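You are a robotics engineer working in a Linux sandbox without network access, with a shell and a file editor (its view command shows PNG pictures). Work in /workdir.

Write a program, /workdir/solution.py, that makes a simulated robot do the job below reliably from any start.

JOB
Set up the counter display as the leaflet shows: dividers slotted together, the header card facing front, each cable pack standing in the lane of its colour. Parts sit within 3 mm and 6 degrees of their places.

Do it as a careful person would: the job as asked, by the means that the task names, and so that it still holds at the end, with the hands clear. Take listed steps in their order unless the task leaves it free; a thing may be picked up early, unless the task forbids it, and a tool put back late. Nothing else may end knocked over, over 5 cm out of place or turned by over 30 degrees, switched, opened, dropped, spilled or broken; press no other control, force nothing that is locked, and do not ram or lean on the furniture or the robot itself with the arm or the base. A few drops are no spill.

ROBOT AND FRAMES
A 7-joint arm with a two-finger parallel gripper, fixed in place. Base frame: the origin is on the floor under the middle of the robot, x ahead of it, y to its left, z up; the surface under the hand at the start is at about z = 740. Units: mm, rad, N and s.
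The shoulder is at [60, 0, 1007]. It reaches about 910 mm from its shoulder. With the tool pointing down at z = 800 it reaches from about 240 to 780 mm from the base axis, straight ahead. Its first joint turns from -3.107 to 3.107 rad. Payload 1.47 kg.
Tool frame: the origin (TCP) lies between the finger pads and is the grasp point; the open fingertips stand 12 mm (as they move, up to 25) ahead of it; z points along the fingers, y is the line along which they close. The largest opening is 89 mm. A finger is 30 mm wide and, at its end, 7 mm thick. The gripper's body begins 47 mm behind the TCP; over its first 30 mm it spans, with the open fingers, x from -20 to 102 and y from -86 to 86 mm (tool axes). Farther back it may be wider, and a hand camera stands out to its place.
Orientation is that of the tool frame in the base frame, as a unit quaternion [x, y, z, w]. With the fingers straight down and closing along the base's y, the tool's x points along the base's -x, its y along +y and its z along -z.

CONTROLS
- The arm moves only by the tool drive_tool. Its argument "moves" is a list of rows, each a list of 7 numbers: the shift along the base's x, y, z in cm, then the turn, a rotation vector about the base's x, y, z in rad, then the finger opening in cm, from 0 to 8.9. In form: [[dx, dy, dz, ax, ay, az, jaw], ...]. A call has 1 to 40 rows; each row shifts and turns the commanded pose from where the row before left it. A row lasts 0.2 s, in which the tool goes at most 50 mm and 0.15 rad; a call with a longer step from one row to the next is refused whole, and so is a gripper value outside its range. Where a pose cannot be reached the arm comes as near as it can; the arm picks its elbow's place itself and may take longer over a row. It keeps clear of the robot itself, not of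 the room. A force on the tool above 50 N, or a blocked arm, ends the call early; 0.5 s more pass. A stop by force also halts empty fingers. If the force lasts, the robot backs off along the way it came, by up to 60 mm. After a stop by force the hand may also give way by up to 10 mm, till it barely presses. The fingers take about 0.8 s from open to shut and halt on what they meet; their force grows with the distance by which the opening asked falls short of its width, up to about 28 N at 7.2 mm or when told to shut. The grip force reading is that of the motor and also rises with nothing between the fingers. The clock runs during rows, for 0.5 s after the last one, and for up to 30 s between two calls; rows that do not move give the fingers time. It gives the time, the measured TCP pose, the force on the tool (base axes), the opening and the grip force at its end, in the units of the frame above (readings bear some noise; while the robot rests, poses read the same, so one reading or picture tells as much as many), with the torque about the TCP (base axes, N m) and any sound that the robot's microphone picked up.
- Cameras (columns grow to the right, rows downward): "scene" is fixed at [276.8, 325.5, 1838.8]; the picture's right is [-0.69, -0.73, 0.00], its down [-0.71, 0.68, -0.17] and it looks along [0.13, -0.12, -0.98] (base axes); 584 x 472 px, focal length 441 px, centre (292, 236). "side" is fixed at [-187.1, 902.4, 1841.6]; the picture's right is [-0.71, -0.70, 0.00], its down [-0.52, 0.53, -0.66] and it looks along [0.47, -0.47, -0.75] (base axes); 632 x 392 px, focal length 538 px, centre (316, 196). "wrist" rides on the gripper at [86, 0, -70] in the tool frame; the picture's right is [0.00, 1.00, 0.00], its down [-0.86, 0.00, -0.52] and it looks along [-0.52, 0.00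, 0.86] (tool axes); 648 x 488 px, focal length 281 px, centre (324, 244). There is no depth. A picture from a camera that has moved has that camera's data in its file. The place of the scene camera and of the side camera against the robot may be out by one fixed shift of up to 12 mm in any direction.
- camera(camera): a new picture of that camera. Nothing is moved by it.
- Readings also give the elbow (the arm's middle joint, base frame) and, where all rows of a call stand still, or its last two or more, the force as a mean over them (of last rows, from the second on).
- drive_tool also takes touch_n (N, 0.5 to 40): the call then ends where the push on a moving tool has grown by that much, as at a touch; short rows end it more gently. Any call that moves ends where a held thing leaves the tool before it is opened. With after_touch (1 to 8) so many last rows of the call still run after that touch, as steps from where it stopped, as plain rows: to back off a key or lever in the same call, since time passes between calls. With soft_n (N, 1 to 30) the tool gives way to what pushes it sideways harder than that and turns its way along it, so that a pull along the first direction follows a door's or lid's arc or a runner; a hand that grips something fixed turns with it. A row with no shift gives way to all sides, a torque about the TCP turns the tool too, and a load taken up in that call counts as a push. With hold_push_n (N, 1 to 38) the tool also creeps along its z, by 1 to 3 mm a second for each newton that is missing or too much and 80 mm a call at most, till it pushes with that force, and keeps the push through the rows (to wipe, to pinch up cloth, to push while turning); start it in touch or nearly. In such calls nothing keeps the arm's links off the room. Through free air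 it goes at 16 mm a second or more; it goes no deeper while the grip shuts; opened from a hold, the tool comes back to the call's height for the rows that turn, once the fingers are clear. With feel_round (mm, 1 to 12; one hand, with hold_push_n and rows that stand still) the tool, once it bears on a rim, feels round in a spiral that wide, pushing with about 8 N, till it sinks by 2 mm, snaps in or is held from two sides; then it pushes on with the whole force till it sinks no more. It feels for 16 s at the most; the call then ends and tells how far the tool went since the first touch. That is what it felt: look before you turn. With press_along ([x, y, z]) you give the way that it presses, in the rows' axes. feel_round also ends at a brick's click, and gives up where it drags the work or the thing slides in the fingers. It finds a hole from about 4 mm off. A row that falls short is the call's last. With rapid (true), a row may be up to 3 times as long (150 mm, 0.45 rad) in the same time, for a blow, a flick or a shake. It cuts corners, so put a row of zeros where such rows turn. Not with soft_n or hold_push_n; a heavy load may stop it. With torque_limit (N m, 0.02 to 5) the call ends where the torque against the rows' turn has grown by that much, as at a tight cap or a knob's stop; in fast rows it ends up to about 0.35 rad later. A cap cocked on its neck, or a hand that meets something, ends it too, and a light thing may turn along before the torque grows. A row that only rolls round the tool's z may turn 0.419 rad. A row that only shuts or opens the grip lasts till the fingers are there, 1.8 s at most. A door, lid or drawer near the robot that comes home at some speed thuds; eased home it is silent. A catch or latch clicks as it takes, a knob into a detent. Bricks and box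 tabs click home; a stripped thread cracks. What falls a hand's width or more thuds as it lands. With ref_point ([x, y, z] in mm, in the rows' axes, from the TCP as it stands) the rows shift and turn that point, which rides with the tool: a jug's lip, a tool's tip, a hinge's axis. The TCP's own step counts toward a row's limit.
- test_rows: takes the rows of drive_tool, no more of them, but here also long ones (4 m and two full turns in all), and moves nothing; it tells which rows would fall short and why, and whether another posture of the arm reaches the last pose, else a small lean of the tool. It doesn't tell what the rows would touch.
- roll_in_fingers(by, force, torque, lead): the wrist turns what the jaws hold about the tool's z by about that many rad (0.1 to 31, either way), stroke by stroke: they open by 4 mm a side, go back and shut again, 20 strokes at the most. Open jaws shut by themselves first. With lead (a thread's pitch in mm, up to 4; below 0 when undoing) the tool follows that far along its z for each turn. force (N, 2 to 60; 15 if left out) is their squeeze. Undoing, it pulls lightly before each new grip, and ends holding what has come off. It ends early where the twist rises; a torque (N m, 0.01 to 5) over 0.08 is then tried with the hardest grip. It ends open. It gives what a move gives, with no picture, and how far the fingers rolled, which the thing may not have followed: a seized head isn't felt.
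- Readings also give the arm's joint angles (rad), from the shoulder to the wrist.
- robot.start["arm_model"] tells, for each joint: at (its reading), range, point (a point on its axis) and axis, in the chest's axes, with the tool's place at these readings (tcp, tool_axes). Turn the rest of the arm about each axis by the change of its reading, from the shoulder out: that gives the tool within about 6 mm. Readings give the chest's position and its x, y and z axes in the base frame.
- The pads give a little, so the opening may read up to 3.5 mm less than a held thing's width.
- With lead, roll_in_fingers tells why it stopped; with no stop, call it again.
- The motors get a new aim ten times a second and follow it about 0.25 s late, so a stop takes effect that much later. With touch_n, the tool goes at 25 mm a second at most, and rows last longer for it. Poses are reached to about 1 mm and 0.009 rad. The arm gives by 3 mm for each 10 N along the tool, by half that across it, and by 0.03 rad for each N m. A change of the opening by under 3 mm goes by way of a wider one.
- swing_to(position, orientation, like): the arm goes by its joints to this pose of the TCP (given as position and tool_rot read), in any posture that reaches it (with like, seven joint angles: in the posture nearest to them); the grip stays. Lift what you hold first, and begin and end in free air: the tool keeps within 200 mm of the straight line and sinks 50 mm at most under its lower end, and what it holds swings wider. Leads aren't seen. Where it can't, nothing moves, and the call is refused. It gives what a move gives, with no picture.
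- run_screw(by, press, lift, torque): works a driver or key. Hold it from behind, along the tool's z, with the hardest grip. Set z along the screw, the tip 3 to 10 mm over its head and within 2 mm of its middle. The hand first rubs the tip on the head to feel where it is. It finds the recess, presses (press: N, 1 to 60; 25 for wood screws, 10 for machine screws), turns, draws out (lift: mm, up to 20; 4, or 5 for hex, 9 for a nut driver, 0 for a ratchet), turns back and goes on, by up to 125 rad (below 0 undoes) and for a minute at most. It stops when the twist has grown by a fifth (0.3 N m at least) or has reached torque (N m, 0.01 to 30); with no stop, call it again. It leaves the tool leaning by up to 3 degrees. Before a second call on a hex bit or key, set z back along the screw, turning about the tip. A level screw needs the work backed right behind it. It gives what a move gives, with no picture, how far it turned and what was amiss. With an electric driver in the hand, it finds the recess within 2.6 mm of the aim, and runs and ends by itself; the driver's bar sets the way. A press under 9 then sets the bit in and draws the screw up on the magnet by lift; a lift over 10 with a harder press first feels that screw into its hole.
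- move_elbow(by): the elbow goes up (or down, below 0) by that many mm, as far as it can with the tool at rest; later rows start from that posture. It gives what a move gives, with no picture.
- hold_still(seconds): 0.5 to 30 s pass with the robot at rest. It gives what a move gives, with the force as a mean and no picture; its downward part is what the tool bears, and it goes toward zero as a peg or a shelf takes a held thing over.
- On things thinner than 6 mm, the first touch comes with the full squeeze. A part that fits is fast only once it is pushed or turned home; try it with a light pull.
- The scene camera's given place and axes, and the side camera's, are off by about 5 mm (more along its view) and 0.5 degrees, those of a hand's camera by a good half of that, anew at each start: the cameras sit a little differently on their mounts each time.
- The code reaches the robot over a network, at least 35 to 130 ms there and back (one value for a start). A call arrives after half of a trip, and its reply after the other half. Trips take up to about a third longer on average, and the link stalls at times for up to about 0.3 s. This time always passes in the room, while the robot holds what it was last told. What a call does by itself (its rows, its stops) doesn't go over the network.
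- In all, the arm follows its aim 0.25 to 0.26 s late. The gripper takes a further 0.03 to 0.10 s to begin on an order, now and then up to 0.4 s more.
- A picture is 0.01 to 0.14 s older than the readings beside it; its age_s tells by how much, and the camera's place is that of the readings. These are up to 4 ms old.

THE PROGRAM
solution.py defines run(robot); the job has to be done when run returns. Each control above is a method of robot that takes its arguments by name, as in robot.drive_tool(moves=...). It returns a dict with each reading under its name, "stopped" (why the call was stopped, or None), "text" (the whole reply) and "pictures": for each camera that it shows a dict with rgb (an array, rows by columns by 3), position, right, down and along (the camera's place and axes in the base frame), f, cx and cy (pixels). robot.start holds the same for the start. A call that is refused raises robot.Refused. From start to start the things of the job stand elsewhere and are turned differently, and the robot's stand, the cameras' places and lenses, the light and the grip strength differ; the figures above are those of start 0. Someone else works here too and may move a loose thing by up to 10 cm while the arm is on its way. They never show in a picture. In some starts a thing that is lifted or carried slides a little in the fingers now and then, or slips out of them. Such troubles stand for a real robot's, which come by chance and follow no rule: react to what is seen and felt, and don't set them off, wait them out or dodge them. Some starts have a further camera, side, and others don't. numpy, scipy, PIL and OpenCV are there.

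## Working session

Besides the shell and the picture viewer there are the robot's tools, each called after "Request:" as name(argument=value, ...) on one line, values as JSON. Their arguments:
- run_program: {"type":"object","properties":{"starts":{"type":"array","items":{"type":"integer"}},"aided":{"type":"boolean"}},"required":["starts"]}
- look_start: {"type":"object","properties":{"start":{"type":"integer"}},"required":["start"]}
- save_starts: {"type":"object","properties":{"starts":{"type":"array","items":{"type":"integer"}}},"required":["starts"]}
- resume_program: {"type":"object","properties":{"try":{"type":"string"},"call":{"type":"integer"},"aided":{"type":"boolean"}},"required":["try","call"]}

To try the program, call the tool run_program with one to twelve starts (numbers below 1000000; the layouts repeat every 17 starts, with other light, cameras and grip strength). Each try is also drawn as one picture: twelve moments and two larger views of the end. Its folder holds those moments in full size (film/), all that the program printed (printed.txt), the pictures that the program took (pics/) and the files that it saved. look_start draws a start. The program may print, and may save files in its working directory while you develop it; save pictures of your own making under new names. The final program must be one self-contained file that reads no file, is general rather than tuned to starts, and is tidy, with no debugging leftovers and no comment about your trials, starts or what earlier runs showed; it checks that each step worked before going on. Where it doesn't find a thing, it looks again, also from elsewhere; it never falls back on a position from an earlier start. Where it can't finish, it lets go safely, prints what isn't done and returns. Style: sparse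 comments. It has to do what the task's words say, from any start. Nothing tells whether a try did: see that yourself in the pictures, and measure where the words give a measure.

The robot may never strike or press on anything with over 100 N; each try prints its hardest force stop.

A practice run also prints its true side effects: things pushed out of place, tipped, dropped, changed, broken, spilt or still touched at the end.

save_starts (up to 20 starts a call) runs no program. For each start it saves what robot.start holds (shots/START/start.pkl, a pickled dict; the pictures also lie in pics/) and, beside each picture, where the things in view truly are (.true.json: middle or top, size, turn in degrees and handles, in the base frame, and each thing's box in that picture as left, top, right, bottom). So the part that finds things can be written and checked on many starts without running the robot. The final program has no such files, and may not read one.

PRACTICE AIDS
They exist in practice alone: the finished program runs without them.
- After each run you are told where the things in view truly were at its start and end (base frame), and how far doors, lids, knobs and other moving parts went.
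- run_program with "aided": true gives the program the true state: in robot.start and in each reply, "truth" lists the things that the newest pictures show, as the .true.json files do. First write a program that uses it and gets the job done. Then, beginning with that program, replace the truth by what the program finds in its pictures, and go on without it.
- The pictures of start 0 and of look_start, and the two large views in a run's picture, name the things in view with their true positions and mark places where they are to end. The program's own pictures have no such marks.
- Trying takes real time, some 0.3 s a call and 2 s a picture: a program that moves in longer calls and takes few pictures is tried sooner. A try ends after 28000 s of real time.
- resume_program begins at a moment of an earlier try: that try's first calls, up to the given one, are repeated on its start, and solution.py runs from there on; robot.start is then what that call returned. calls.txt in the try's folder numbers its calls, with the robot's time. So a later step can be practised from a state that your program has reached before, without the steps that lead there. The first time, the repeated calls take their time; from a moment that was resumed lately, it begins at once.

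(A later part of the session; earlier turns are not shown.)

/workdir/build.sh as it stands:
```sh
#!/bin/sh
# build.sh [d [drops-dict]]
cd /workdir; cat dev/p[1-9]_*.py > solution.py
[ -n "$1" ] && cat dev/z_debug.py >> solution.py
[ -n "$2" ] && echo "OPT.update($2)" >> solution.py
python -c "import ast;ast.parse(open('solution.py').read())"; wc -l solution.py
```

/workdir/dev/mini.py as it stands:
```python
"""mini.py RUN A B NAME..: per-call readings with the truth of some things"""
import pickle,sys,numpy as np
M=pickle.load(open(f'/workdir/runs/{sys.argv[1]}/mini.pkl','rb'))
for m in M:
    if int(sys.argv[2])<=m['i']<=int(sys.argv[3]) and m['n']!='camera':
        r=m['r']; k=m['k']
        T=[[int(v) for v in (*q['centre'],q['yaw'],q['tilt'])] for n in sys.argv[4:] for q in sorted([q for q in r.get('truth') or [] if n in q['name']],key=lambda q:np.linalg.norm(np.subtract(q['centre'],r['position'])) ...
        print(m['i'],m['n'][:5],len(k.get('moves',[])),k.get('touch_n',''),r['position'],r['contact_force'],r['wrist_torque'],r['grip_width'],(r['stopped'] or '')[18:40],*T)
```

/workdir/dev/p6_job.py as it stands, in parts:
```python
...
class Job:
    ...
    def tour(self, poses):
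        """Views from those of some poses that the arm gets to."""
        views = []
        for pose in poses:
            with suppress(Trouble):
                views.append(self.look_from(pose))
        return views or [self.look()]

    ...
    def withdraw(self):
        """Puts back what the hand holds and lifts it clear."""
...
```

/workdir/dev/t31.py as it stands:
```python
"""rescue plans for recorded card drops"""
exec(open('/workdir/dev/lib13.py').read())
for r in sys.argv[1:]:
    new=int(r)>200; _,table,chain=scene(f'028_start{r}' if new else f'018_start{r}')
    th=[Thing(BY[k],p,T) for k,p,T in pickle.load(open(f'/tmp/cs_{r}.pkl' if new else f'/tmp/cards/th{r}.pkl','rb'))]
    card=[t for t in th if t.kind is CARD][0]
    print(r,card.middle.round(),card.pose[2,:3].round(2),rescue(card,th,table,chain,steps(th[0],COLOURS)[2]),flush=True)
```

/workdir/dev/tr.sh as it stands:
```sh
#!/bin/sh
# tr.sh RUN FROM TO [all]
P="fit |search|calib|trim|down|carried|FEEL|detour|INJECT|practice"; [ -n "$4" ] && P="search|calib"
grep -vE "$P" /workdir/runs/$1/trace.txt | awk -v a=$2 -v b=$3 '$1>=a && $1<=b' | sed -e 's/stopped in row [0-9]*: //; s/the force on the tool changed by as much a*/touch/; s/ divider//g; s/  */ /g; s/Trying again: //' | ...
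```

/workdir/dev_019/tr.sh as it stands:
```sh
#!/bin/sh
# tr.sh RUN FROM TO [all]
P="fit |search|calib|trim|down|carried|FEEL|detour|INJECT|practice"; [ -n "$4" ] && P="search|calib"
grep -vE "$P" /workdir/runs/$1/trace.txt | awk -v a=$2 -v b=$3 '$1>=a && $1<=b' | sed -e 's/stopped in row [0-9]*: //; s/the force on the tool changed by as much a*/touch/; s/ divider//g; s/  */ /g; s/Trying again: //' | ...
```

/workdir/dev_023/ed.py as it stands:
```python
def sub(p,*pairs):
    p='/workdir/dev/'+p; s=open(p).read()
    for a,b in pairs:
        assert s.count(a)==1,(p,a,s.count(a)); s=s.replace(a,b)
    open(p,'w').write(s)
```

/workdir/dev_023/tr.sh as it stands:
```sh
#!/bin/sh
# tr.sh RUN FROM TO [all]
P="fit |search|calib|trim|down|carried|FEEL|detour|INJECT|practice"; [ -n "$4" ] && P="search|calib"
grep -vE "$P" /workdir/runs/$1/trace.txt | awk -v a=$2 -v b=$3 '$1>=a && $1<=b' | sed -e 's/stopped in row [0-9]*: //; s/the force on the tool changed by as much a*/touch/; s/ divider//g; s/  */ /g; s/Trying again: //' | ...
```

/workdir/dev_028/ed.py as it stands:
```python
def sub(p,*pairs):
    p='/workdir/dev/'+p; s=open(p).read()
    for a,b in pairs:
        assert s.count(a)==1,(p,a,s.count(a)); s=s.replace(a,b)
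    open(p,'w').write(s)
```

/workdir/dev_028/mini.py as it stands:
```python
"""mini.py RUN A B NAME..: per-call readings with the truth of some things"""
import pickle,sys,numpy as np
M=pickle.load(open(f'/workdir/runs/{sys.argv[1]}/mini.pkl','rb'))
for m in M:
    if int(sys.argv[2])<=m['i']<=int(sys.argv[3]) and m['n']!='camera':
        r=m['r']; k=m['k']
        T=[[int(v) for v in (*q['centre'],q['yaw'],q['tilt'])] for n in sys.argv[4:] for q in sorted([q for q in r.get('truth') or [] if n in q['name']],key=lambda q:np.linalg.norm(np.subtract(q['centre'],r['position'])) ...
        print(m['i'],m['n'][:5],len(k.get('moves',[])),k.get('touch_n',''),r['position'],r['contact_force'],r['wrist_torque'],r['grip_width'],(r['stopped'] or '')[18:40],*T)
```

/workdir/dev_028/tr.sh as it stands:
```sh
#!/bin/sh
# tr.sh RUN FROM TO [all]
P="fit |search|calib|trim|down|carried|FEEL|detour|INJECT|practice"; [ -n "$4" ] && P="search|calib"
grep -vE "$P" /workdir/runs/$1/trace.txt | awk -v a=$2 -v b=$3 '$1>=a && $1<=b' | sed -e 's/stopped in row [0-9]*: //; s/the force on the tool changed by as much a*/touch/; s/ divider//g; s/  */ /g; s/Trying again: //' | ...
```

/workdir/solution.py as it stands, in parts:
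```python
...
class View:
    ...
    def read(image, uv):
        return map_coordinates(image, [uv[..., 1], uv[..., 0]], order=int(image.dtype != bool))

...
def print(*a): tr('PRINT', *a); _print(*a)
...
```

```bash
cd /workdir; sh dev/tr.sh 031_start254 40 902 | grep -E "PLAN|PRINT|LOCATE" | sed 's/PLAN //; s/aside //; s/| short//; s/| long/L/' | cut -c1-110 | head -50; ./build.sh d
```

```text
46 long L [127. 735. 770.] tilts 20 20 w 3 0 to [318. 511. 770.] [-0. -0. 1.]
90 short at 60 mm  [135. 657. 770.] tilts 10 10 w 3 0 to [352. 462. 770.] [ 0. -0. 1.]
129 short at 0 mm  [ 49. 742. 770.] tilts 20 20 w 3 0 to [319. 511. 770.] [ 0. -0. 1.]
139 PRINT the part slipped out.
159 LOCATE short 4 0.95 [ 29.1 723.4 757.7] up [ -1. -75. -66.] TRUE [0.9 0.6 0.3] 131
175 LOCATE short 4 0.94 [ 29.5 723.5 757.6] up [ -1. -76. -65.] TRUE [0.5 0.5 0.4] 131
175 short at 0 mm  [162. 771. 770.] tilts 30 30 w 3 0 to [319. 511. 770.] [ 0. -0. 1.]
214 PRINT the stand is not where it was.
256 LOCATE short 4 0.93 [136.5 766.9 767.8] up [ 3. 100. 2.] TRUE [ 1.5 -0.9 -0.8] 90
272 LOCATE short 4 0.92 [137.3 766.6 767. ] up [ 0. -100. 0.] TRUE [ 0.7 -0.6 0. ] 90
272 table  [ 30. 723. 758.] tilts 41 0 w 83 0 to [ 20. 570. 742.] [ 0. -1. 0.]
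320 rack  [ 21. 569. 742.] tilts 0 90 w 52 0 to [145. 647. 786.] [-1. -0. 0.]
330 PRINT the short was not gripped.
346 LOCATE short 4 1.05 [-48.9 627.9 741.9] up [ 0. 100. 0.] TRUE [-0.1 0.1 -0.9] 90
362 LOCATE short 4 1.02 [-49.1 628.1 741.6] up [ -0. 100. 0.] TRUE [ 0.1 -0.1 -0.6] 90
362 NOshort 7.00
362 table  [-49. 628. 742.] tilts 0 0 w 83 0 to [ 60. 530. 742.] [0. 1. 0.]
369 PRINT the hand met something near the short.
385 NOshort 6.13
385 table  [-49. 628. 742.] tilts 0 0 w 0 0 to [-19. 576. 742.] [-0. 1. 0.]
408 NOshort 6.49
408 rack  [-25. 587. 742.] tilts 0 90 w 52 0 to [145. 647. 786.] [1. 0. 0.]
459 table  [137. 766. 768.] tilts 40 40 w 0 0 to [-46. 612. 742.] [ 0. -1. 0.]
483 LOCATE short 4 0.92 [ 97.8 739.6 768.8] up [ -0. -100. 5.] TRUE [ 0.2 0.4 -1.8] 90
499 LOCATE short 4 0.90 [ 98. 740.1 768. ] up [ -2. -100. 3.] TRUE [ 0. -0.1 -1. ] 90
499 rack  [144. 647. 785.] tilts 30 60 w 3 0 to [113. 679. 770.] [0. 0. 1.]
554 short at -60 mm  [112. 680. 770.] tilts 10 10 w 3 0 to [295. 567. 770.] [-0. 0. 1.]
590 table  [ 98. 740. 768.] tilts 20 22 w 0 0 to [ 56. 503. 742.] [-0. -1. -0.]
613 LOCATE short 4 0.93 [ 63.3 675.8 755.9] up [ -0. 82. -57.] TRUE [ 0.7 0.2 -0.9] 122
629 LOCATE short 4 0.93 [ 63.3 675.8 755.5] up [ -1. -82. -57.] TRUE [ 0.7 0.2 -0.5] 122
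629 table  [ 63. 676. 756.] tilts 35 0 w 83 0 to [ 80. 510. 742.] [ 0. -1. 0.]
637 PRINT the part slipped out.
657 LOCATE short 4 0.95 [ 62. 680.3 756.9] up [ -1. -81. -59.] TRUE [ 1. 0.7 -0.9] 124
673 LOCATE short 4 0.94 [ 62.3 680.3 755.6] up [ 1. 80. -60.] TRUE [0.7 0.7 0.4] 124
673 table  [ 62. 680. 756.] tilts 37 0 w 83 0 to [ 80. 510. 742.] [0. 1. 0.]
725 rack  [ 80. 510. 742.] tilts 0 90 w 52 0 to [145. 647. 786.] [1. 0. 0.]
778 rack  [144. 648. 785.] tilts 60 30 w 3 0 to [ 91. 701. 770.] [0. 0. 1.]
828 short at 0 mm  [ 91. 700. 770.] tilts 10 10 w 3 0 to [328. 517. 770.] [-0. 0. 1.]
838 PRINT the part slipped out.
858 LOCATE short 4 0.82 [ 90.8 700.7 770.4] up [ 0. 0. 100.] TRUE [ 0.2 0.3 -0.4] 0
874 LOCATE short 4 0.82 [ 91. 700.4 769.7] up [ 0. -1. 100.] TRUE [0. 0.6 0.3] 0
874 short at 0 mm  [ 91. 700. 770.] tilts 10 10 w 3 0 to [328. 517. 770.] [-0. 0. 1.]
901 PRINT CUT OFF
1927 solution.py
```

```bash
cd /workdir; python dev/mini.py 031_start254 183 240 'short' 'stand' | sed 's/drive/d/; s/, /,/g; s/the force on the tool/T/' | cut -c1-150
```

```text
183 d 1 4 [165.8,766.4,798.4] [0.8,0.7,-0.3] [0.02,-0.01,-0.01] 15.8  [163,771,770,-45,0] [322,514,769,-56,0]
184 d 1 4 [166.6,767.3,799.2] [0.2,-0.4,0.7] [-0.03,-0.01,0.01] 15.8  [163,771,770,-45,0] [322,514,769,-56,0]
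185 d 1  [166.4,767.2,799.1] [0.2,-0.1,0.7] [-0.04,0.01,-0.01] 2.7  [163,771,770,-45,0] [322,514,769,-56,0]
186 d 4  [165.7,767.9,830.2] [-0.5,0.0,-0.3] [0.04,0.02,-0.01] 3.2  [162,771,781,-45,0] [322,514,769,-56,0]
187 d 9  [162.8,747.0,926.1] [0.1,0.2,1.5] [0.01,0.0,0.04] 2.6  [159,751,876,-45,0] [322,514,769,-56,0]
188 swing 0  [213.9,732.1,932.6] [0.7,-1.1,0.2] [-0.01,0.01,-0.02] 2.6  [214,729,883,-67,9] [322,514,769,-56,0]
189 swing 0  [257.7,686.5,934.1] [-0.6,0.3,0.3] [0.03,0.03,0.02] 2.6  [260,680,885,-90,13] [322,514,769,-56,0]
190 swing 0  [291.4,632.0,933.4] [-0.8,0.3,-0.1] [0.01,0.03,-0.01] 2.6  [295,626,884,-111,12] [322,514,769,-56,0]
191 swing 0  [311.2,571.7,928.9] [-0.4,-0.2,-0.8] [0.03,-0.05,-0.02] 2.6  [315,569,879,-130,7] [322,514,769,-56,0]
192 swing 0  [315.0,508.0,924.7] [-0.2,0.2,-0.1] [0.05,0.01,-0.01] 2.4  [318,510,871,-146,3] [322,514,769,-56,0]
194 d 5  [314.8,507.7,871.3] [-0.4,0.1,0.3] [0.02,-0.01,0.03] 2.4  [318,510,818,-146,3] [322,514,769,-56,0]
196 d 1 4 [314.3,508.8,871.9] [-0.5,-0.1,-0.4] [0.02,-0.02,-0.03] 2.4  [318,511,818,-146,3] [322,514,769,-56,0]
197 d 2 12 [314.4,508.4,869.4] [-0.5,0.2,-0.3] [0.01,0.0,-0.02] 2.2  [318,511,816,-146,3] [322,514,769,-56,0]
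198 d 2 12 [314.2,508.5,866.8] [-0.1,-1.1,-0.5] [-0.03,-0.02,0.0] 2.5  [318,511,813,-147,3] [322,514,769,-56,0]
199 d 2 12 [314.7,509.2,864.7] [-0.6,0.0,-0.5] [0.01,0.0,0.01] 2.5  [318,511,811,-147,3] [322,514,769,-56,0]
200 d 2 12 [314.4,507.8,863.7] [-0.8,-0.7,3.4] [0.03,0.01,0.03] 1.6  [318,510,810,-147,2] [322,514,769,-56,0]
201 d 3 12 [313.5,508.4,862.4] [-1.9,-2.3,8.5] [-0.01,0.08,0.04] 2.2  [318,511,809,-147,1] [323,514,769,-56,0]
202 d 2  [314.4,508.6,866.6] [-0.3,0.5,-1.0] [0.04,0.02,-0.02] 1.9  [319,511,813,-147,1] [323,514,769,-56,0]
204 d 2 4 [316.6,509.4,872.2] [-1.0,-0.3,-0.2] [-0.02,0.01,0.02] 1.9  [321,512,819,-147,1] [323,514,769,-56,0]
205 d 2 12 [315.7,509.5,869.9] [-0.8,0.7,0.0] [-0.01,0.03,0.01] 2.4  [319,512,816,-147,1] [323,514,769,-56,0]
206 d 2 12 [316.5,509.4,866.8] [0.1,0.0,0.5] [-0.01,0.0,-0.02] 2.4  [321,512,813,-148,1] [323,514,769,-56,0]
207 d 2 12 [316.1,509.3,865.2] [0.6,-0.4,1.3] [0.01,0.0,0.01] 1.8  [321,512,812,-148,1] [323,514,769,-56,0]
208 d 3 12 [315.3,509.3,862.3] [-1.8,-1.2,2.2] [0.01,0.04,-0.04] 2.3  [321,512,810,-148,3] [324,515,769,-56,0]
209 d 2 12 [316.9,508.7,859.3] [-0.5,-0.1,2.2] [0.06,-0.06,0.03] 2.3  [324,513,807,-148,6] [328,517,769,-57,0]
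210 d 2 12 [316.4,508.9,857.7] [-1.4,-1.2,1.3] [-0.01,0.05,-0.05] 2.3  [324,513,806,-149,8] [329,518,769,-57,0]
211 d 3 12 [317.1,509.1,855.9] [-0.4,-0.5,3.6] [0.01,0.0,0.0] 2.3  [325,514,804,-149,10] [331,519,769,-56,0]
212 d 3 12 [316.1,509.7,854.6] [-2.8,-1.3,5.8] [0.0,0.01,0.02] 2.3  [325,514,803,-148,12] [331,519,769,-56,0]
213 d 3  [316.2,508.6,867.4] [-0.1,0.2,-0.3] [0.0,0.01,0.01] 2.3  [325,514,816,-148,12] [331,519,769,-56,0]
215 d 1  [316.1,508.8,867.4] [0.0,0.3,0.1] [0.0,0.02,0.02] 2.3  [325,514,816,-148,12] [331,519,769,-56,0]
216 d 4  [316.4,509.5,897.4] [-0.9,-0.7,0.0] [0.04,-0.03,0.02] 2.3  [326,515,846,-149,12] [331,519,769,-56,0]
217 d 2  [317.0,508.8,877.5] [-0.6,-1.5,0.4] [0.0,0.05,-0.01] 2.3  [326,514,826,-149,12] [331,519,769,-56,0]
218 swing 0  [317.3,574.7,879.7] [-0.8,-0.2,-0.1] [0.03,-0.02,0.01] 2.3  [325,574,828,-128,10] [331,519,769,-56,0]
219 swing 0  [289.5,639.2,884.5] [-0.2,0.1,-0.2] [0.01,-0.03,0.0] 2.3  [295,636,832,-105,7] [331,519,769,-56,0]
220 swing 0  [236.4,699.8,883.8] [-0.3,0.4,0.5] [0.0,0.02,0.01] 2.3  [237,700,831,-77,2] [331,519,769,-56,0]
221 swing 0  [164.0,752.5,876.1] [0.5,0.0,0.0] [-0.03,0.02,-0.03] 2.3  [158,761,825,-48,12] [331,519,769,-56,0]
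222 d 2  [166.8,766.6,870.9] [0.6,-0.8,-0.4] [-0.03,0.03,-0.01] 2.3  [161,775,819,-47,12] [331,519,769,-56,0]
223 d 1 4 [166.3,767.7,871.7] [-0.3,-0.2,0.2] [0.0,0.01,0.03] 2.3  [160,776,820,-47,12] [331,519,769,-56,0]
224 d 1 4 [167.1,767.0,870.3] [-0.4,0.5,0.6] [-0.02,0.04,-0.01] 2.3  [161,775,819,-48,12] [331,519,769,-56,0]
225 d 1 4 [166.7,767.5,872.1] [-0.1,0.2,-0.6] [0.0,0.01,-0.02] 2.3  [160,776,821,-47,12] [331,519,769,-56,0]
226 d 1 4 [164.9,767.2,871.2] [0.1,-0.1,-0.1] [-0.02,-0.03,-0.01] 2.3  [159,775,820,-48,12] [331,519,769,-56,0]
227 d 1 4 [166.7,766.9,870.3] [-0.5,1.2,-1.2] [-0.04,0.01,0.05] 2.3  [160,776,819,-48,12] [331,519,769,-56,0]
228 d 2 12 [166.6,767.4,868.3] [-0.2,0.1,0.5] [-0.01,-0.02,0.02] 2.3  [160,776,817,-48,13] [331,519,769,-56,0]
229 d 3 12 [165.9,767.5,864.6] [0.2,1.1,0.2] [-0.02,-0.01,0.04] 2.3  [160,776,813,-47,12] [331,519,769,-56,0]
230 d 2 12 [167.3,767.1,862.9] [0.1,0.6,0.3] [0.0,0.0,0.01] 2.3  [161,776,811,-48,12] [331,519,769,-56,0]
231 d 2 12 [166.3,767.7,859.7] [0.0,-0.3,0.1] [0.0,-0.02,-0.04] 2.3  [160,776,808,-47,12] [331,519,769,-56,0]
232 d 2 12 [166.2,767.6,858.8] [-0.1,0.1,0.2] [0.0,-0.03,0.03] 2.3  [160,776,807,-48,12] [331,519,769,-56,0]
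233 d 3 12 [166.7,767.2,855.1] [0.3,-0.3,0.0] [-0.01,0.02,0.0] 2.3  [160,776,803,-48,12] [331,519,769,-56,0]
234 d 2 12 [166.7,767.3,852.8] [-0.2,0.0,-0.9] [0.0,-0.01,0.02] 2.3  [160,776,802,-47,13] [331,519,769,-56,0]
235 d 2 12 [165.0,767.6,850.7] [-0.9,0.8,1.3] [0.01,0.0,-0.01] 2.3  [159,776,799,-47,12] [331,519,769,-56,0]
236 d 2 12 [166.9,767.9,850.7] [-1.5,1.2,4.4] [-0.02,0.07,0.03] 2.3  [160,776,799,-48,12] [331,519,769,-56,0]
237 d 2  [165.7,767.2,841.8] [-0.7,-0.3,-0.1] [-0.03,0.03,-0.01] 0.0 the held thing left th [138,766,767,-52,90] [331,519,769,-56,0]
238 d 1  [165.9,766.8,841.9] [-0.3,-0.4,-0.2] [0.0,-0.01,-0.03] 0.0  [138,766,767,-52,90] [331,519,769,-56,0]
239 d 1  [165.9,766.9,842.0] [0.6,0.3,-0.2] [-0.02,0.01,0.02] 10.1  [138,766,767,-52,90] [331,519,769,-56,0]
240 d 6  [166.4,767.2,886.4] [0.6,0.5,-0.3] [0.01,0.01,0.04] 10.1  [138,766,767,-52,90] [331,519,769,-56,0]
```

```bash
cd /workdir; python - <<'E'
exec(open('dev/ed.py').read())
sub('p6_job.py',('''        with suppress(Trouble):
            job.withdraw()
''','''    with suppress(Trouble):
        job.withdraw()
'''))
E
python - <<'E'
import numpy as np,warnings
from scipy.sparse.csgraph import dijkstra
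from scipy.spatial import KDTree
for n in (0,1,30):
    s=np.random.rand(n,3)*40; t=KDTree(s[:,:2])
    try:
        w=np.append(dijkstra(t.sparse_distance_matrix(t,15),indices=np.flatnonzero(s[:,0]<-1),min_only=True),np.inf); print(n,w[t.query((5,5),distance_upper_bound=8)[1]])
    except Exception as e: print(n,'ERR',repr(e))
E
./build.sh; awk 'length>120{print FNR}' solution.py; python -m pyflakes solution.py 2>&1 | head; sed -n '/^def pries/,/^def presses/p;/^def slides/,/^def perches/p' solution.py
```

```text
0 inf
1 inf
30 inf
1804 solution.py
python3.13: No module named pyflakes
def pries(part, table):
    """Steep grips with one finger under an edge of the lying card, which swings into line as it is lifted."""
    grips, top, bite = [], frame((0, 0, CARD.size[2])), 21
    for edge, end in plate_edges(CARD) if part.kind is CARD and part.lying else ():
        for off, heading, angle in grid(np.linspace(-end, end, 9), (0, np.pi), rad([25, 40, 55])):
            tool = hand((off, 0, tip_ahead(3) - bite), heading)
            gape, side = bite * np.tan(angle), np.sign(part.pose[2, 1])
            askew = inv(tool) @ frame(turn=(-side * angle, 0, 0)) @ shifted(tool, (0, side * (gape / 2 + 2), 0))
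            grip = Grip(edge @ top @ tool, 3, (gape + 22, 10), abs(off) / 15 + 4 * angle, askew=askew, gape=gape)
            grip.cost += crowding(grip.on(part), UP, gape, [], table)
            grips.append(grip)
    return grips


def presses(part):
def slides(part, others, table):
    """For each of many directions, the shifts by which a lying part can go that way."""
    inland = KDTree(table.points(4, 50)[:, :2])
    least = min(min(thing.gap(part.hull) for thing in others), 4) - 1

    def clear(shift):
        return min(thing.gap(part.hull + shift) for thing in others) >= least

    for angle in rad(range(0, 360, 20)):
        shifts = itertools.takewhile(clear, np.outer(range(10, 310, 10), (np.cos(angle), np.sin(angle), 0)))
        yield [shift for shift in shifts if inland.query((part.middle + shift)[:2])[0] < 8]


def overhangs(card, others, table):
    """Places to drag the lying card to so that an edge juts out: up its slope, or on the way to the table's edge."""
    flat, spots = CARD.levelled(card.pose, 0), table.points(4, 42)
    spots = spots[np.abs(radius(spots.T) - 540) < 270]
    for thing in others:
        shut = thing.hull[:, None] + card.middle - apply(flat, corners(CARD.boxes[0]))
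        spots = spots[beyond(sides_of(shut.reshape(-1, 3)), spots) > 4]
    ends = np.flatnonzero((beyond(table.sides, spots) > -60) & (np.abs(radius(spots.T) - 530) < 120))
    tree = KDTree(spots[:, :2])
    ways = np.append(dijkstra(tree.sparse_distance_matrix(tree, 15), indices=ends, min_only=True), np.inf)

    def to_go(shift):
        return ways[tree.query((card.middle + shift)[:2], distance_upper_bound=8)[1]]

    best = [min(reversed(shifts), key=to_go) for shifts in slides(card, others, table) if shifts]
    seats = [(shifted(flat, shift), 5 + to_go(shift) / 10) for shift in best if np.linalg.norm(shift) > 25]
    slope = UP - card.pose[2, 1] * card.pose[:3, 1]
    if np.linalg.norm(slope) > 0.08:
        seats.append((shifted(card.pose, 40 * slope / np.linalg.norm(slope)), 0))
    return [Place(CARD, card.paint, None, seat, turns=(0.0,), cost=cost) for seat, cost in seats if cost < np.inf]


def perches(part, scene):
```

```bash
cd /workdir; sed -i 's/def slides(/def free_shifts(/; s/in slides(/in free_shifts(/' dev/p5_plan.py; ./build.sh; awk 'length>120{print FNR}' solution.py; python dev/t31.py 112; rm -f runs/01[2-8]_*/rec.pkl.tmp
```

```text
1804 solution.py
112 [652. 370. 763.] [-0.   -0.97 -0.24] OK [DRAG tab y 0>0][w3+29 hold x 21>90][w3 hold z 0>90] [w3 stan z 10>10] 14s
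```

Request:
run_program(starts=[258,259,260,261,262,263,264,265,266,267,268,269])

```text
start 258: the program ran to its end; ended at 831 s after 499 calls; force stops 0; side effects: none; picture: runs/032_start258/film.png
truly, at the start (base frame, mm): display stand middle [220.0, 467.0, 769.0], turned -47.0 degrees; long divider middle [57.0, 735.0, 770.0], turned -45.0 degrees; short divider middle [-21.0, 742.0, 770.0], turned -45.0 degrees; short divider middle [64.0, 658.0, 770.0], turned -45.0 degrees; short divider middle [92.0, 771.0, 770.0], turned -45.0 degrees; header card middle [515.0, 374.0, 831.0], turned -45.0 degrees; red cable pack middle [389.0, 274.0, 791.0], turned -42.0 degrees; red cable pack middle [317.0, 184.0, 791.0], turned -54.0 degrees; yellow cable pack middle [224.0, 290.0, 791.0], turned -50.0 degrees; yellow cable pack middle [458.0, 121.0, 791.0], turned -47.0 degrees; blue cable pack middle [399.0, 67.0, 791.0], turned -27.0 degrees; blue cable pack middle [396.0, 401.0, 791.0], turned -56.0 degrees; orange cable pack middle [467.0, 255.0, 791.0], turned -58.0 degrees; orange cable pack middle [343.0, 235.0, 791.0], turned -56.0 degrees
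truly, at the end (base frame, mm): display stand middle [221.0, 469.0, 769.0], turned -47.0 degrees; long divider middle [219.0, 466.0, 770.0], turned -47.0 degrees; short divider middle [219.0, 466.0, 770.0], turned -137.0 degrees; short divider middle [259.0, 422.0, 770.0], turned -137.0 degrees; short divider middle [178.0, 510.0, 770.0], turned -137.0 degrees; header card middle [254.0, 499.0, 831.0], turned -47.0 degrees; red cable pack middle [141.0, 517.0, 795.0], turned 133.0 degrees; red cable pack middle [171.0, 546.0, 795.0], turned 133.0 degrees; yellow cable pack middle [181.0, 473.0, 795.0], turned -47.0 degrees; yellow cable pack middle [214.0, 502.0, 795.0], turned -47.0 degrees; blue cable pack middle [255.0, 460.0, 795.0], turned -47.0 degrees; blue cable pack middle [223.0, 429.0, 795.0], turned 133.0 degrees; orange cable pack middle [296.0, 415.0, 795.0], turned 133.0 degrees; orange cable pack middle [264.0, 385.0, 795.0], turned 133.0 degrees
The display is set up.

start 259: the program ran to its end; ended at 1186 s after 627 calls; force stops 0; side effects: none; picture: runs/032_start259/film.png
truly, at the start (base frame, mm): display stand middle [308.0, 522.0, 769.0], turned -151.0 degrees; long divider middle [127.0, 735.0, 770.0], turned -45.0 degrees; short divider middle [50.0, 742.0, 770.0], turned -45.0 degrees; short divider middle [134.0, 658.0, 770.0], turned -45.0 degrees; short divider middle [163.0, 771.0, 770.0], turned -45.0 degrees; header card middle [586.0, 374.0, 831.0], turned -45.0 degrees; red cable pack middle [425.0, 342.0, 791.0], turned 52.0 degrees; red cable pack middle [431.0, 168.0, 791.0], turned -47.0 degrees; yellow cable pack middle [369.0, 294.0, 791.0], turned -4.0 degrees; yellow cable pack middle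 [581.0, 162.0, 791.0], turned -12.0 degrees; blue cable pack middle [489.0, 80.0, 791.0], turned 103.0 degrees; blue cable pack middle [454.0, 432.0, 791.0], turned 170.0 degrees; orange cable pack middle [550.0, 287.0, 791.0], turned -57.0 degrees; orange cable pack middle [301.0, 231.0, 791.0], turned -41.0 degrees
truly, at the end (base frame, mm): display stand middle [308.0, 521.0, 769.0], turned -152.0 degrees; long divider middle [306.0, 524.0, 770.0], turned -152.0 degrees; short divider middle [306.0, 524.0, 770.0], turned -62.0 degrees; short divider middle [253.0, 496.0, 770.0], turned -62.0 degrees; short divider middle [359.0, 552.0, 770.0], turned -62.0 degrees; header card middle [329.0, 482.0, 831.0], turned -152.0 degrees; red cable pack middle [396.0, 548.0, 795.0], turned 29.0 degrees; red cable pack middle [375.0, 586.0, 795.0], turned 28.0 degrees; yellow cable pack middle [342.0, 519.0, 795.0], turned -152.0 degrees; yellow cable pack middle [322.0, 558.0, 795.0], turned 28.0 degrees; blue cable pack middle [269.0, 530.0, 795.0], turned -152.0 degrees; blue cable pack middle [291.0, 489.0, 795.0], turned 31.0 degrees; orange cable pack middle [236.0, 462.0, 795.0], turned 28.0 degrees; orange cable pack middle [216.0, 501.0, 795.0], turned 28.0 degrees; leaflet middle [490.0, 823.0, 873.0], turned -54.0 degrees
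Trying again: the part slipped out.
Trying again: the hand met something near the yellow cable pack.
The display is set up.

start 260: the program ran to its end; ended at 787 s after 471 calls; force stops 0; side effects: none; picture: runs/032_start260/film.png
truly, at the start (base frame, mm): display stand middle [343.0, 486.0, 769.0], turned 58.0 degrees; long divider middle [127.0, 735.0, 770.0], turned -45.0 degrees; short divider middle [50.0, 742.0, 770.0], turned -45.0 degrees; short divider middle [134.0, 658.0, 770.0], turned -45.0 degrees; short divider middle [163.0, 771.0, 770.0], turned -45.0 degrees; header card middle [586.0, 374.0, 831.0], turned -45.0 degrees; red cable pack middle [471.0, 298.0, 791.0], turned -25.0 degrees; red cable pack middle [389.0, 196.0, 791.0], turned -29.0 degrees; yellow cable pack middle [370.0, 310.0, 791.0], turned -71.0 degrees; yellow cable pack middle [611.0, 204.0, 791.0], turned -61.0 degrees; blue cable pack middle [548.0, 142.0, 791.0], turned 153.0 degrees; blue cable pack middle [431.0, 401.0, 791.0], turned -66.0 degrees; orange cable pack middle [561.0, 286.0, 791.0], turned -19.0 degrees; orange cable pack middle [262.0, 281.0, 791.0], turned -46.0 degrees
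truly, at the end (base frame, mm): display stand middle [341.0, 487.0, 769.0], turned 58.0 degrees; long divider middle [345.0, 486.0, 770.0], turned -122.0 degrees; short divider middle [345.0, 485.0, 770.0], turned -32.0 degrees; short divider middle [313.0, 434.0, 770.0], turned -32.0 degrees; short divider middle [377.0, 536.0, 770.0], turned -32.0 degrees; header card middle [304.0, 511.0, 831.0], turned 58.0 degrees; red cable pack middle [315.0, 398.0, 795.0], turned 58.0 degrees; red cable pack middle [278.0, 421.0, 795.0], turned 57.0 degrees; yellow cable pack middle [310.0, 471.0, 795.0], turned 58.0 degrees; yellow cable pack middle [348.0, 448.0, 795.0], turned -123.0 degrees; blue cable pack middle [344.0, 523.0, 795.0], turned -122.0 degrees; blue cable pack middle [380.0, 498.0, 795.0], turned 58.0 degrees; orange cable pack middle [375.0, 574.0, 795.0], turned 58.0 degrees; orange cable pack middle [411.0, 549.0, 795.0], turned 58.0 degrees
The display is set up.

start 261: the program ran to its end; ended at 1183 s after 669 calls; force stops 0; side effects: none; picture: runs/032_start261/film.png
truly, at the start (base frame, mm): display stand middle [314.0, 501.0, 769.0], turned -27.0 degrees; long divider middle [163.0, 771.0, 770.0], turned -45.0 degrees; short divider middle [85.0, 778.0, 770.0], turned -45.0 degrees; short divider middle [170.0, 693.0, 770.0], turned -45.0 degrees; short divider middle [198.0, 806.0, 770.0], turned -45.0 degrees; header card middle [622.0, 409.0, 831.0], turned -45.0 degrees; red cable pack middle [431.0, 346.0, 791.0], turned -55.0 degrees; red cable pack middle [510.0, 278.0, 791.0], turned -29.0 degrees; yellow cable pack middle [293.0, 339.0, 791.0], turned -39.0 degrees; yellow cable pack middle [583.0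, 239.0, 791.0], turned -38.0 degrees; blue cable pack middle [575.0, 148.0, 791.0], turned -133.0 degrees; blue cable pack middle [525.0, 415.0, 791.0], turned -72.0 degrees; orange cable pack middle [595.0, 308.0, 791.0], turned -40.0 degrees; orange cable pack middle [422.0, 251.0, 791.0], turned -26.0 degrees
truly, at the end (base frame, mm): display stand middle [316.0, 504.0, 769.0], turned -28.0 degrees; long divider middle [315.0, 500.0, 770.0], turned -28.0 degrees; short divider middle [368.0, 473.0, 770.0], turned -118.0 degrees; short divider middle [315.0, 500.0, 770.0], turned -118.0 degrees; short divider middle [262.0, 528.0, 770.0], turned -118.0 degrees; header card middle [336.0, 543.0, 831.0], turned -28.0 degrees; red cable pack middle [225.0, 522.0, 795.0], turned 153.0 degrees; red cable pack middle [246.0, 562.0, 795.0], turned -27.0 degrees; yellow cable pack middle [278.0, 494.0, 795.0], turned -28.0 degrees; yellow cable pack middle [298.0, 532.0, 795.0], turned -28.0 degrees; blue cable pack middle [331.0, 467.0, 795.0], turned -27.0 degrees; blue cable pack middle [352.0, 505.0, 795.0], turned -28.0 degrees; orange cable pack middle [385.0, 439.0, 795.0], turned -28.0 degrees; orange cable pack middle [405.0, 477.0, 795.0], turned -28.0 degrees
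Trying again: the part slipped out.
The display is set up.

start 262: the program ran to its end; ended at 847 s after 491 calls; force stops 0; side effects: none; picture: runs/032_start262/film.png
truly, at the start (base frame, mm): display stand middle [452.0, 158.0, 769.0], turned -65.0 degrees; long divider middle [510.0, 430.0, 770.0], turned -90.0 degrees; short divider middle [460.0, 490.0, 770.0], turned -90.0 degrees; short divider middle [460.0, 370.0, 770.0], turned -90.0 degrees; short divider middle [560.0, 430.0, 770.0], turned -90.0 degrees; header card middle [579.0, -150.0, 831.0], turned -90.0 degrees; red cable pack middle [520.0, -164.0, 791.0], turned -105.0 degrees; red cable pack middle [318.0, -162.0, 791.0], turned -97.0 degrees; yellow cable pack middle [379.0, -75.0, 791.0], turned -11.0 degrees; yellow cable pack middle [530.0, -304.0, 791.0], turned -76.0 degrees; blue cable pack middle [304.0, -289.0, 791.0], turned 36.0 degrees; blue cable pack middle [516.0, -67.0, 791.0], turned -80.0 degrees; orange cable pack middle [430.0, -197.0, 791.0], turned -39.0 degrees; orange cable pack middle [289.0, -80.0, 791.0], turned -85.0 degrees
truly, at the end (base frame, mm): display stand middle [453.0, 158.0, 769.0], turned -65.0 degrees; long divider middle [449.0, 156.0, 770.0], turned 115.0 degrees; short divider middle [449.0, 157.0, 770.0], turned -155.0 degrees; short divider middle [423.0, 211.0, 770.0], turned -155.0 degrees; short divider middle [475.0, 102.0, 770.0], turned -155.0 degrees; header card middle [491.0, 177.0, 831.0], turned -65.0 degrees; red cable pack middle [431.0, 247.0, 795.0], turned 116.0 degrees; red cable pack middle [391.0, 228.0, 795.0], turned 116.0 degrees; yellow cable pack middle [456.0, 193.0, 795.0],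 turned 115.0 degrees; yellow cable pack middle [416.0, 174.0, 795.0], turned -64.0 degrees; blue cable pack middle [442.0, 120.0, 795.0], turned 116.0 degrees; blue cable pack middle [482.0, 139.0, 795.0], turned -65.0 degrees; orange cable pack middle [507.0, 84.0, 795.0], turned -65.0 degrees; orange cable pack middle [467.0, 64.0, 795.0], turned 116.0 degrees
The display is set up.

start 263: the program ran to its end; ended at 1262 s after 703 calls; force stops 0; side effects: none; picture: runs/032_start263/film.png
truly, at the start (base frame, mm): display stand middle [412.0, 135.0, 769.0], turned 168.0 degrees; long divider middle [510.0, 430.0, 770.0], turned -90.0 degrees; short divider middle [460.0, 490.0, 770.0], turned -90.0 degrees; short divider middle [460.0, 370.0, 770.0], turned -90.0 degrees; short divider middle [560.0, 430.0, 770.0], turned -90.0 degrees; header card middle [579.0, -150.0, 831.0], turned -90.0 degrees; red cable pack middle [394.0, -106.0, 791.0], turned -63.0 degrees; red cable pack middle [334.0, -184.0, 791.0], turned -118.0 degrees; yellow cable pack middle [325.0, 14.0, 791.0], turned -71.0 degrees; yellow cable pack middle [452.0, -226.0, 791.0], turned -58.0 degrees; blue cable pack middle [396.0, -311.0, 791.0], turned 76.0 degrees; blue cable pack middle [432.0, -30.0, 791.0], turned -128.0 degrees; orange cable pack middle [506.0, -104.0, 791.0], turned -85.0 degrees; orange cable pack middle [298.0, -52.0, 791.0], turned 171.0 degrees; leaflet middle [766.0, 279.0, 873.0], turned -92.0 degrees
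truly, at the end (base frame, mm): display stand middle [412.0, 134.0, 769.0], turned 169.0 degrees; long divider middle [413.0, 138.0, 770.0], turned 169.0 degrees; short divider middle [471.0, 127.0, 770.0], turned -101.0 degrees; short divider middle [412.0, 139.0, 770.0], turned -101.0 degrees; short divider middle [354.0, 150.0, 770.0], turned -101.0 degrees; header card middle [403.0, 91.0, 831.0], turned 169.0 degrees; red cable pack middle [497.0, 99.0, 795.0], turned 169.0 degrees; red cable pack middle [506.0, 143.0, 795.0], turned -11.0 degrees; yellow cable pack middle [445.0, 155.0, 795.0], turned -12.0 degrees; yellow cable pack middle [439.0, 112.0, 795.0], turned 169.0 degrees; blue cable pack middle [387.0, 165.0, 795.0], turned -14.0 degrees; blue cable pack middle [379.0, 122.0, 795.0], turned 169.0 degrees; orange cable pack middle [329.0, 177.0, 795.0], turned 169.0 degrees; orange cable pack middle [319.0, 134.0, 795.0], turned -12.0 degrees; leaflet middle [766.0, 279.0, 873.0], turned -92.0 degrees
Trying again: the part slipped out.
Trying again: the part slipped out.
The display is set up.

start 264: the program ran to its end; ended at 943 s after 551 calls; force stops 0; side effects: none; picture: runs/032_start264/film.png
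truly, at the start (base frame, mm): display stand middle [503.0, 93.0, 769.0], turned -46.0 degrees; long divider middle [510.0, 380.0, 770.0], turned -90.0 degrees; short divider middle [460.0, 440.0, 770.0], turned -90.0 degrees; short divider middle [460.0, 320.0, 770.0], turned -90.0 degrees; short divider middle [560.0, 380.0, 770.0], turned -90.0 degrees; header card middle [579.0, -200.0, 831.0], turned -90.0 degrees; red cable pack middle [485.0, -165.0, 791.0], turned 7.0 degrees; red cable pack middle [380.0, -159.0, 791.0], turned -80.0 degrees; yellow cable pack middle [418.0, -79.0, 791.0], turned -57.0 degrees; yellow cable pack middle [526.0, -345.0, 791.0], turned -77.0 degrees; blue cable pack middle [283.0, -230.0, 791.0], turned 100.0 degrees; blue cable pack middle [519.0, -79.0, 791.0], turned 125.0 degrees; orange cable pack middle [515.0, -262.0, 791.0], turned -91.0 degrees; orange cable pack middle [304.0, -107.0, 791.0], turned -70.0 degrees; leaflet middle [810.0, 217.0, 873.0], turned -71.0 degrees
truly, at the end (base frame, mm): display stand middle [505.0, 92.0, 769.0], turned -46.0 degrees; long divider middle [502.0, 89.0, 770.0], turned 134.0 degrees; short divider middle [461.0, 133.0, 770.0], turned -136.0 degrees; short divider middle [502.0, 90.0, 770.0], turned -136.0 degrees; short divider middle [543.0, 46.0, 770.0], turned -136.0 degrees; header card middle [536.0, 123.0, 831.0], turned -46.0 degrees; red cable pack middle [455.0, 170.0, 795.0], turned 134.0 degrees; red cable pack middle [424.0, 139.0, 795.0], turned -46.0 degrees; yellow cable pack middle [497.0, 126.0, 795.0], turned -47.0 degrees; yellow cable pack middle [466.0, 95.0, 795.0], turned 134.0 degrees; blue cable pack middle [539.0, 82.0, 795.0], turned 134.0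 degrees; blue cable pack middle [507.0, 52.0, 795.0], turned 134.0 degrees; orange cable pack middle [579.0, 39.0, 795.0], turned -46.0 degrees; orange cable pack middle [548.0, 9.0, 795.0], turned 134.0 degrees; leaflet middle [810.0, 217.0, 873.0], turned -71.0 degrees
Trying again: the yellow cable pack is not where it was.
The display is set up.

start 265: the program ran to its end; ended at 906 s after 557 calls; force stops 0; side effects: none; picture: runs/032_start265/film.png
truly, at the start (base frame, mm): display stand middle [310.0, 370.0, 769.0], turned -145.0 degrees; long divider middle [127.0, 665.0, 770.0], turned -45.0 degrees; short divider middle [50.0, 672.0, 770.0], turned -45.0 degrees; short divider middle [134.0, 587.0, 770.0], turned -45.0 degrees; short divider middle [163.0, 700.0, 770.0], turned -45.0 degrees; header card middle [586.0, 303.0, 831.0], turned -45.0 degrees; red cable pack middle [500.0, 279.0, 791.0], turned -43.0 degrees; red cable pack middle [420.0, 73.0, 791.0], turned -73.0 degrees; yellow cable pack middle [355.0, 227.0, 791.0], turned -74.0 degrees; yellow cable pack middle [575.0, 111.0, 791.0], turned -54.0 degrees; blue cable pack middle [542.0, 31.0, 791.0], turned -139.0 degrees; blue cable pack middle [410.0, 284.0, 791.0], turned -28.0 degrees; orange cable pack middle [550.0, 196.0, 791.0], turned -96.0 degrees; orange cable pack middle [437.0, 191.0, 791.0], turned -38.0 degrees
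truly, at the end (base frame, mm): display stand middle [311.0, 369.0, 769.0], turned -145.0 degrees; long divider middle [308.0, 373.0, 770.0], turned -145.0 degrees; short divider middle [357.0, 406.0, 770.0], turned -55.0 degrees; short divider middle [309.0, 372.0, 770.0], turned -55.0 degrees; short divider middle [259.0, 338.0, 770.0], turned -55.0 degrees; header card middle [335.0, 334.0, 831.0], turned -145.0 degrees; red cable pack middle [395.0, 405.0, 795.0], turned -145.0 degrees; red cable pack middle [369.0, 441.0, 795.0], turned 34.0 degrees; yellow cable pack middle [321.0, 408.0, 795.0], turned -146.0 degrees; yellow cable pack middle [346.0, 370.0, 795.0], turned -148.0 degrees; blue cable pack middle [296.0, 338.0, 795.0], turned -145.0 degrees; blue cable pack middle [270.0, 373.0, 795.0], turned -145.0 degrees; orange cable pack middle [247.0, 303.0, 795.0], turned -146.0 degrees; orange cable pack middle [222.0, 340.0, 795.0], turned -145.0 degrees; leaflet middle [411.0, 706.0, 873.0], turned -57.0 degrees
The display is set up.

start 266: the program ran to its end; ended at 826 s after 495 calls; force stops 0; side effects: none; picture: runs/032_start266/film.png
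truly, at the start (base frame, mm): display stand middle [542.0, 288.0, 769.0], turned -118.0 degrees; long divider middle [610.0, 580.0, 770.0], turned -90.0 degrees; short divider middle [560.0, 640.0, 770.0], turned -90.0 degrees; short divider middle [560.0, 520.0, 770.0], turned -90.0 degrees; short divider middle [660.0, 580.0, 770.0], turned -90.0 degrees; header card middle [679.0, 0.0, 831.0], turned -90.0 degrees; red cable pack middle [554.0, 36.0, 791.0], turned -101.0 degrees; red cable pack middle [483.0, -54.0, 791.0], turned -83.0 degrees; yellow cable pack middle [472.0, 103.0, 791.0], turned -77.0 degrees; yellow cable pack middle [554.0, -108.0, 791.0], turned -96.0 degrees; blue cable pack middle [456.0, -122.0, 791.0], turned -73.0 degrees; blue cable pack middle [558.0, 99.0, 791.0], turned 6.0 degrees; orange cable pack middle [620.0, 39.0, 791.0], turned -85.0 degrees; orange cable pack middle [497.0, 21.0, 791.0], turned -76.0 degrees
truly, at the end (base frame, mm): display stand middle [544.0, 288.0, 769.0], turned -118.0 degrees; long divider middle [540.0, 290.0, 770.0], turned -118.0 degrees; short divider middle [541.0, 290.0, 770.0], turned 152.0 degrees; short divider middle [513.0, 236.0, 770.0], turned 152.0 degrees; short divider middle [570.0, 343.0, 770.0], turned 152.0 degrees; header card middle [584.0, 268.0, 831.0], turned -118.0 degrees; red cable pack middle [565.0, 381.0, 795.0], turned 63.0 degrees; red cable pack middle [603.0, 360.0, 795.0], turned -118.0 degrees; yellow cable pack middle [536.0, 328.0, 795.0], turned 62.0 degrees; yellow cable pack middle [572.0, 306.0, 795.0], turned 62.0 degrees; blue cable pack middle [506.0, 275.0, 795.0], turned -118.0 degrees; blue cable pack middle [546.0, 252.0, 795.0], turned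 -118.0 degrees; orange cable pack middle [517.0, 199.0, 795.0], turned 61.0 degrees; orange cable pack middle [478.0, 221.0, 795.0], turned 62.0 degrees
The display is set up.

start 267: the program ran to its end; ended at 898 s after 536 calls; force stops 0; side effects: none; picture: runs/032_start267/film.png
truly, at the start (base frame, mm): display stand middle [219.0, 534.0, 769.0], turned -143.0 degrees; long divider middle [127.0, 735.0, 770.0], turned -45.0 degrees; short divider middle [50.0, 742.0, 770.0], turned -45.0 degrees; short divider middle [134.0, 658.0, 770.0], turned -45.0 degrees; short divider middle [163.0, 771.0, 770.0], turned -45.0 degrees; header card middle [586.0, 374.0, 831.0], turned -45.0 degrees; red cable pack middle [330.0, 272.0, 791.0], turned -24.0 degrees; red cable pack middle [432.0, 275.0, 791.0], turned -40.0 degrees; yellow cable pack middle [353.0, 424.0, 791.0], turned -23.0 degrees; yellow cable pack middle [546.0, 118.0, 791.0], turned -47.0 degrees; blue cable pack middle [455.0, 119.0, 791.0], turned -31.0 degrees; blue cable pack middle [417.0, 357.0, 791.0], turned -28.0 degrees; orange cable pack middle [539.0, 254.0, 791.0], turned -18.0 degrees; orange cable pack middle [365.0, 194.0, 791.0], turned -50.0 degrees
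truly, at the end (base frame, mm): display stand middle [220.0, 534.0, 769.0], turned -143.0 degrees; long divider middle [218.0, 538.0, 770.0], turned -143.0 degrees; short divider middle [218.0, 537.0, 770.0], turned -53.0 degrees; short divider middle [266.0, 574.0, 770.0], turned -53.0 degrees; short divider middle [170.0, 502.0, 770.0], turned -53.0 degrees; header card middle [246.0, 499.0, 831.0], turned -143.0 degrees; red cable pack middle [303.0, 575.0, 795.0], turned -144.0 degrees; red cable pack middle [276.0, 610.0, 795.0], turned 37.0 degrees; yellow cable pack middle [227.0, 573.0, 795.0], turned 37.0 degrees; yellow cable pack middle [255.0, 539.0, 795.0], turned -143.0 degrees; blue cable pack middle [208.0, 502.0, 795.0], turned -142.0 degrees; blue cable pack middle [179.0, 537.0, 795.0], turned -142.0 degrees; orange cable pack middle [159.0, 465.0, 795.0], turned -143.0 degrees; orange cable pack middle [133.0, 502.0, 795.0], turned 37.0 degrees; leaflet middle [425.0, 791.0, 873.0], turned -32.0 degrees
The display is set up.

start 268: the program ran to its end; ended at 856 s after 539 calls; force stops 0; side effects: none; picture: runs/032_start268/film.png
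truly, at the start (base frame, mm): display stand middle [432.0, 202.0, 769.0], turned 68.0 degrees; long divider middle [510.0, 480.0, 770.0], turned -90.0 degrees; short divider middle [460.0, 540.0, 770.0], turned -90.0 degrees; short divider middle [460.0, 420.0, 770.0], turned -90.0 degrees; short divider middle [560.0, 480.0, 770.0], turned -90.0 degrees; header card middle [579.0, -100.0, 831.0], turned -90.0 degrees; red cable pack middle [433.0, -97.0, 791.0], turned -110.0 degrees; red cable pack middle [344.0, -124.0, 791.0], turned -97.0 degrees; yellow cable pack middle [385.0, 1.0, 791.0], turned -89.0 degrees; yellow cable pack middle [504.0, -265.0, 791.0], turned -59.0 degrees; blue cable pack middle [327.0, -224.0, 791.0], turned -50.0 degrees; blue cable pack middle [445.0, 10.0, 791.0], turned 21.0 degrees; orange cable pack middle [518.0, -126.0, 791.0], turned -95.0 degrees; orange cable pack middle [290.0, -53.0, 791.0], turned -75.0 degrees
truly, at the end (base frame, mm): display stand middle [432.0, 200.0, 769.0], turned 69.0 degrees; long divider middle [437.0, 199.0, 770.0], turned -111.0 degrees; short divider middle [414.0, 143.0, 770.0], turned 158.0 degrees; short divider middle [436.0, 199.0, 770.0], turned 159.0 degrees; short divider middle [458.0, 254.0, 770.0], turned 159.0 degrees; header card middle [392.0, 217.0, 831.0], turned 69.0 degrees; red cable pack middle [383.0, 122.0, 795.0], turned -111.0 degrees; red cable pack middle [424.0, 107.0, 795.0], turned -111.0 degrees; yellow cable pack middle [447.0, 163.0, 795.0], turned -111.0 degrees; yellow cable pack middle [405.0, 179.0, 795.0], turned 69.0 degrees; blue cable pack middle [427.0, 234.0, 795.0], turned 69.0 degrees; blue cable pack middle [468.0, 218.0, 795.0], turned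 -112.0 degrees; orange cable pack middle [450.0, 290.0, 795.0], turned -111.0 degrees; orange cable pack middle [490.0, 275.0, 795.0], turned -112.0 degrees
The display is set up.

start 269: the program ran to its end; ended at 821 s after 477 calls; force stops 0; side effects: none; picture: runs/032_start269/film.png
truly, at the start (base frame, mm): display stand middle [485.0, 250.0, 769.0], turned -87.0 degrees; long divider middle [510.0, 530.0, 770.0], turned -90.0 degrees; short divider middle [460.0, 590.0, 770.0], turned -90.0 degrees; short divider middle [460.0, 470.0, 770.0], turned -90.0 degrees; short divider middle [560.0, 530.0, 770.0], turned -90.0 degrees; header card middle [579.0, -50.0, 831.0], turned -90.0 degrees; red cable pack middle [527.0, 15.0, 791.0], turned -101.0 degrees; red cable pack middle [380.0, -75.0, 791.0], turned -75.0 degrees; yellow cable pack middle [335.0, 42.0, 791.0], turned -121.0 degrees; yellow cable pack middle [404.0, -187.0, 791.0], turned -58.0 degrees; blue cable pack middle [293.0, -158.0, 791.0], turned -56.0 degrees; blue cable pack middle [443.0, 67.0, 791.0], turned -161.0 degrees; orange cable pack middle [451.0, -96.0, 791.0], turned -93.0 degrees; orange cable pack middle [316.0, -30.0, 791.0], turned -87.0 degrees
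truly, at the end (base frame, mm): display stand middle [487.0, 251.0, 769.0], turned -87.0 degrees; long divider middle [483.0, 251.0, 770.0], turned -87.0 degrees; short divider middle [486.0, 192.0, 770.0], turned -177.0 degrees; short divider middle [483.0, 252.0, 770.0], turned -177.0 degrees; short divider middle [479.0, 311.0, 770.0], turned -177.0 degrees; header card middle [531.0, 254.0, 831.0], turned -87.0 degrees; red cable pack middle [456.0, 340.0, 795.0], turned 93.0 degrees; red cable pack middle [500.0, 343.0, 795.0], turned 94.0 degrees; yellow cable pack middle [460.0, 280.0, 795.0], turned 93.0 degrees; yellow cable pack middle [503.0, 282.0, 795.0], turned -86.0 degrees; blue cable pack middle [462.0, 220.0, 795.0], turned 92.0 degrees; blue cable pack middle [506.0, 222.0, 795.0], turned -86.0 degrees; orange cable pack middle [467.0, 160.0, 795.0], turned 93.0 degrees; orange cable pack middle [510.0, 163.0, 795.0], turned 94.0 degrees
The display is set up.
```

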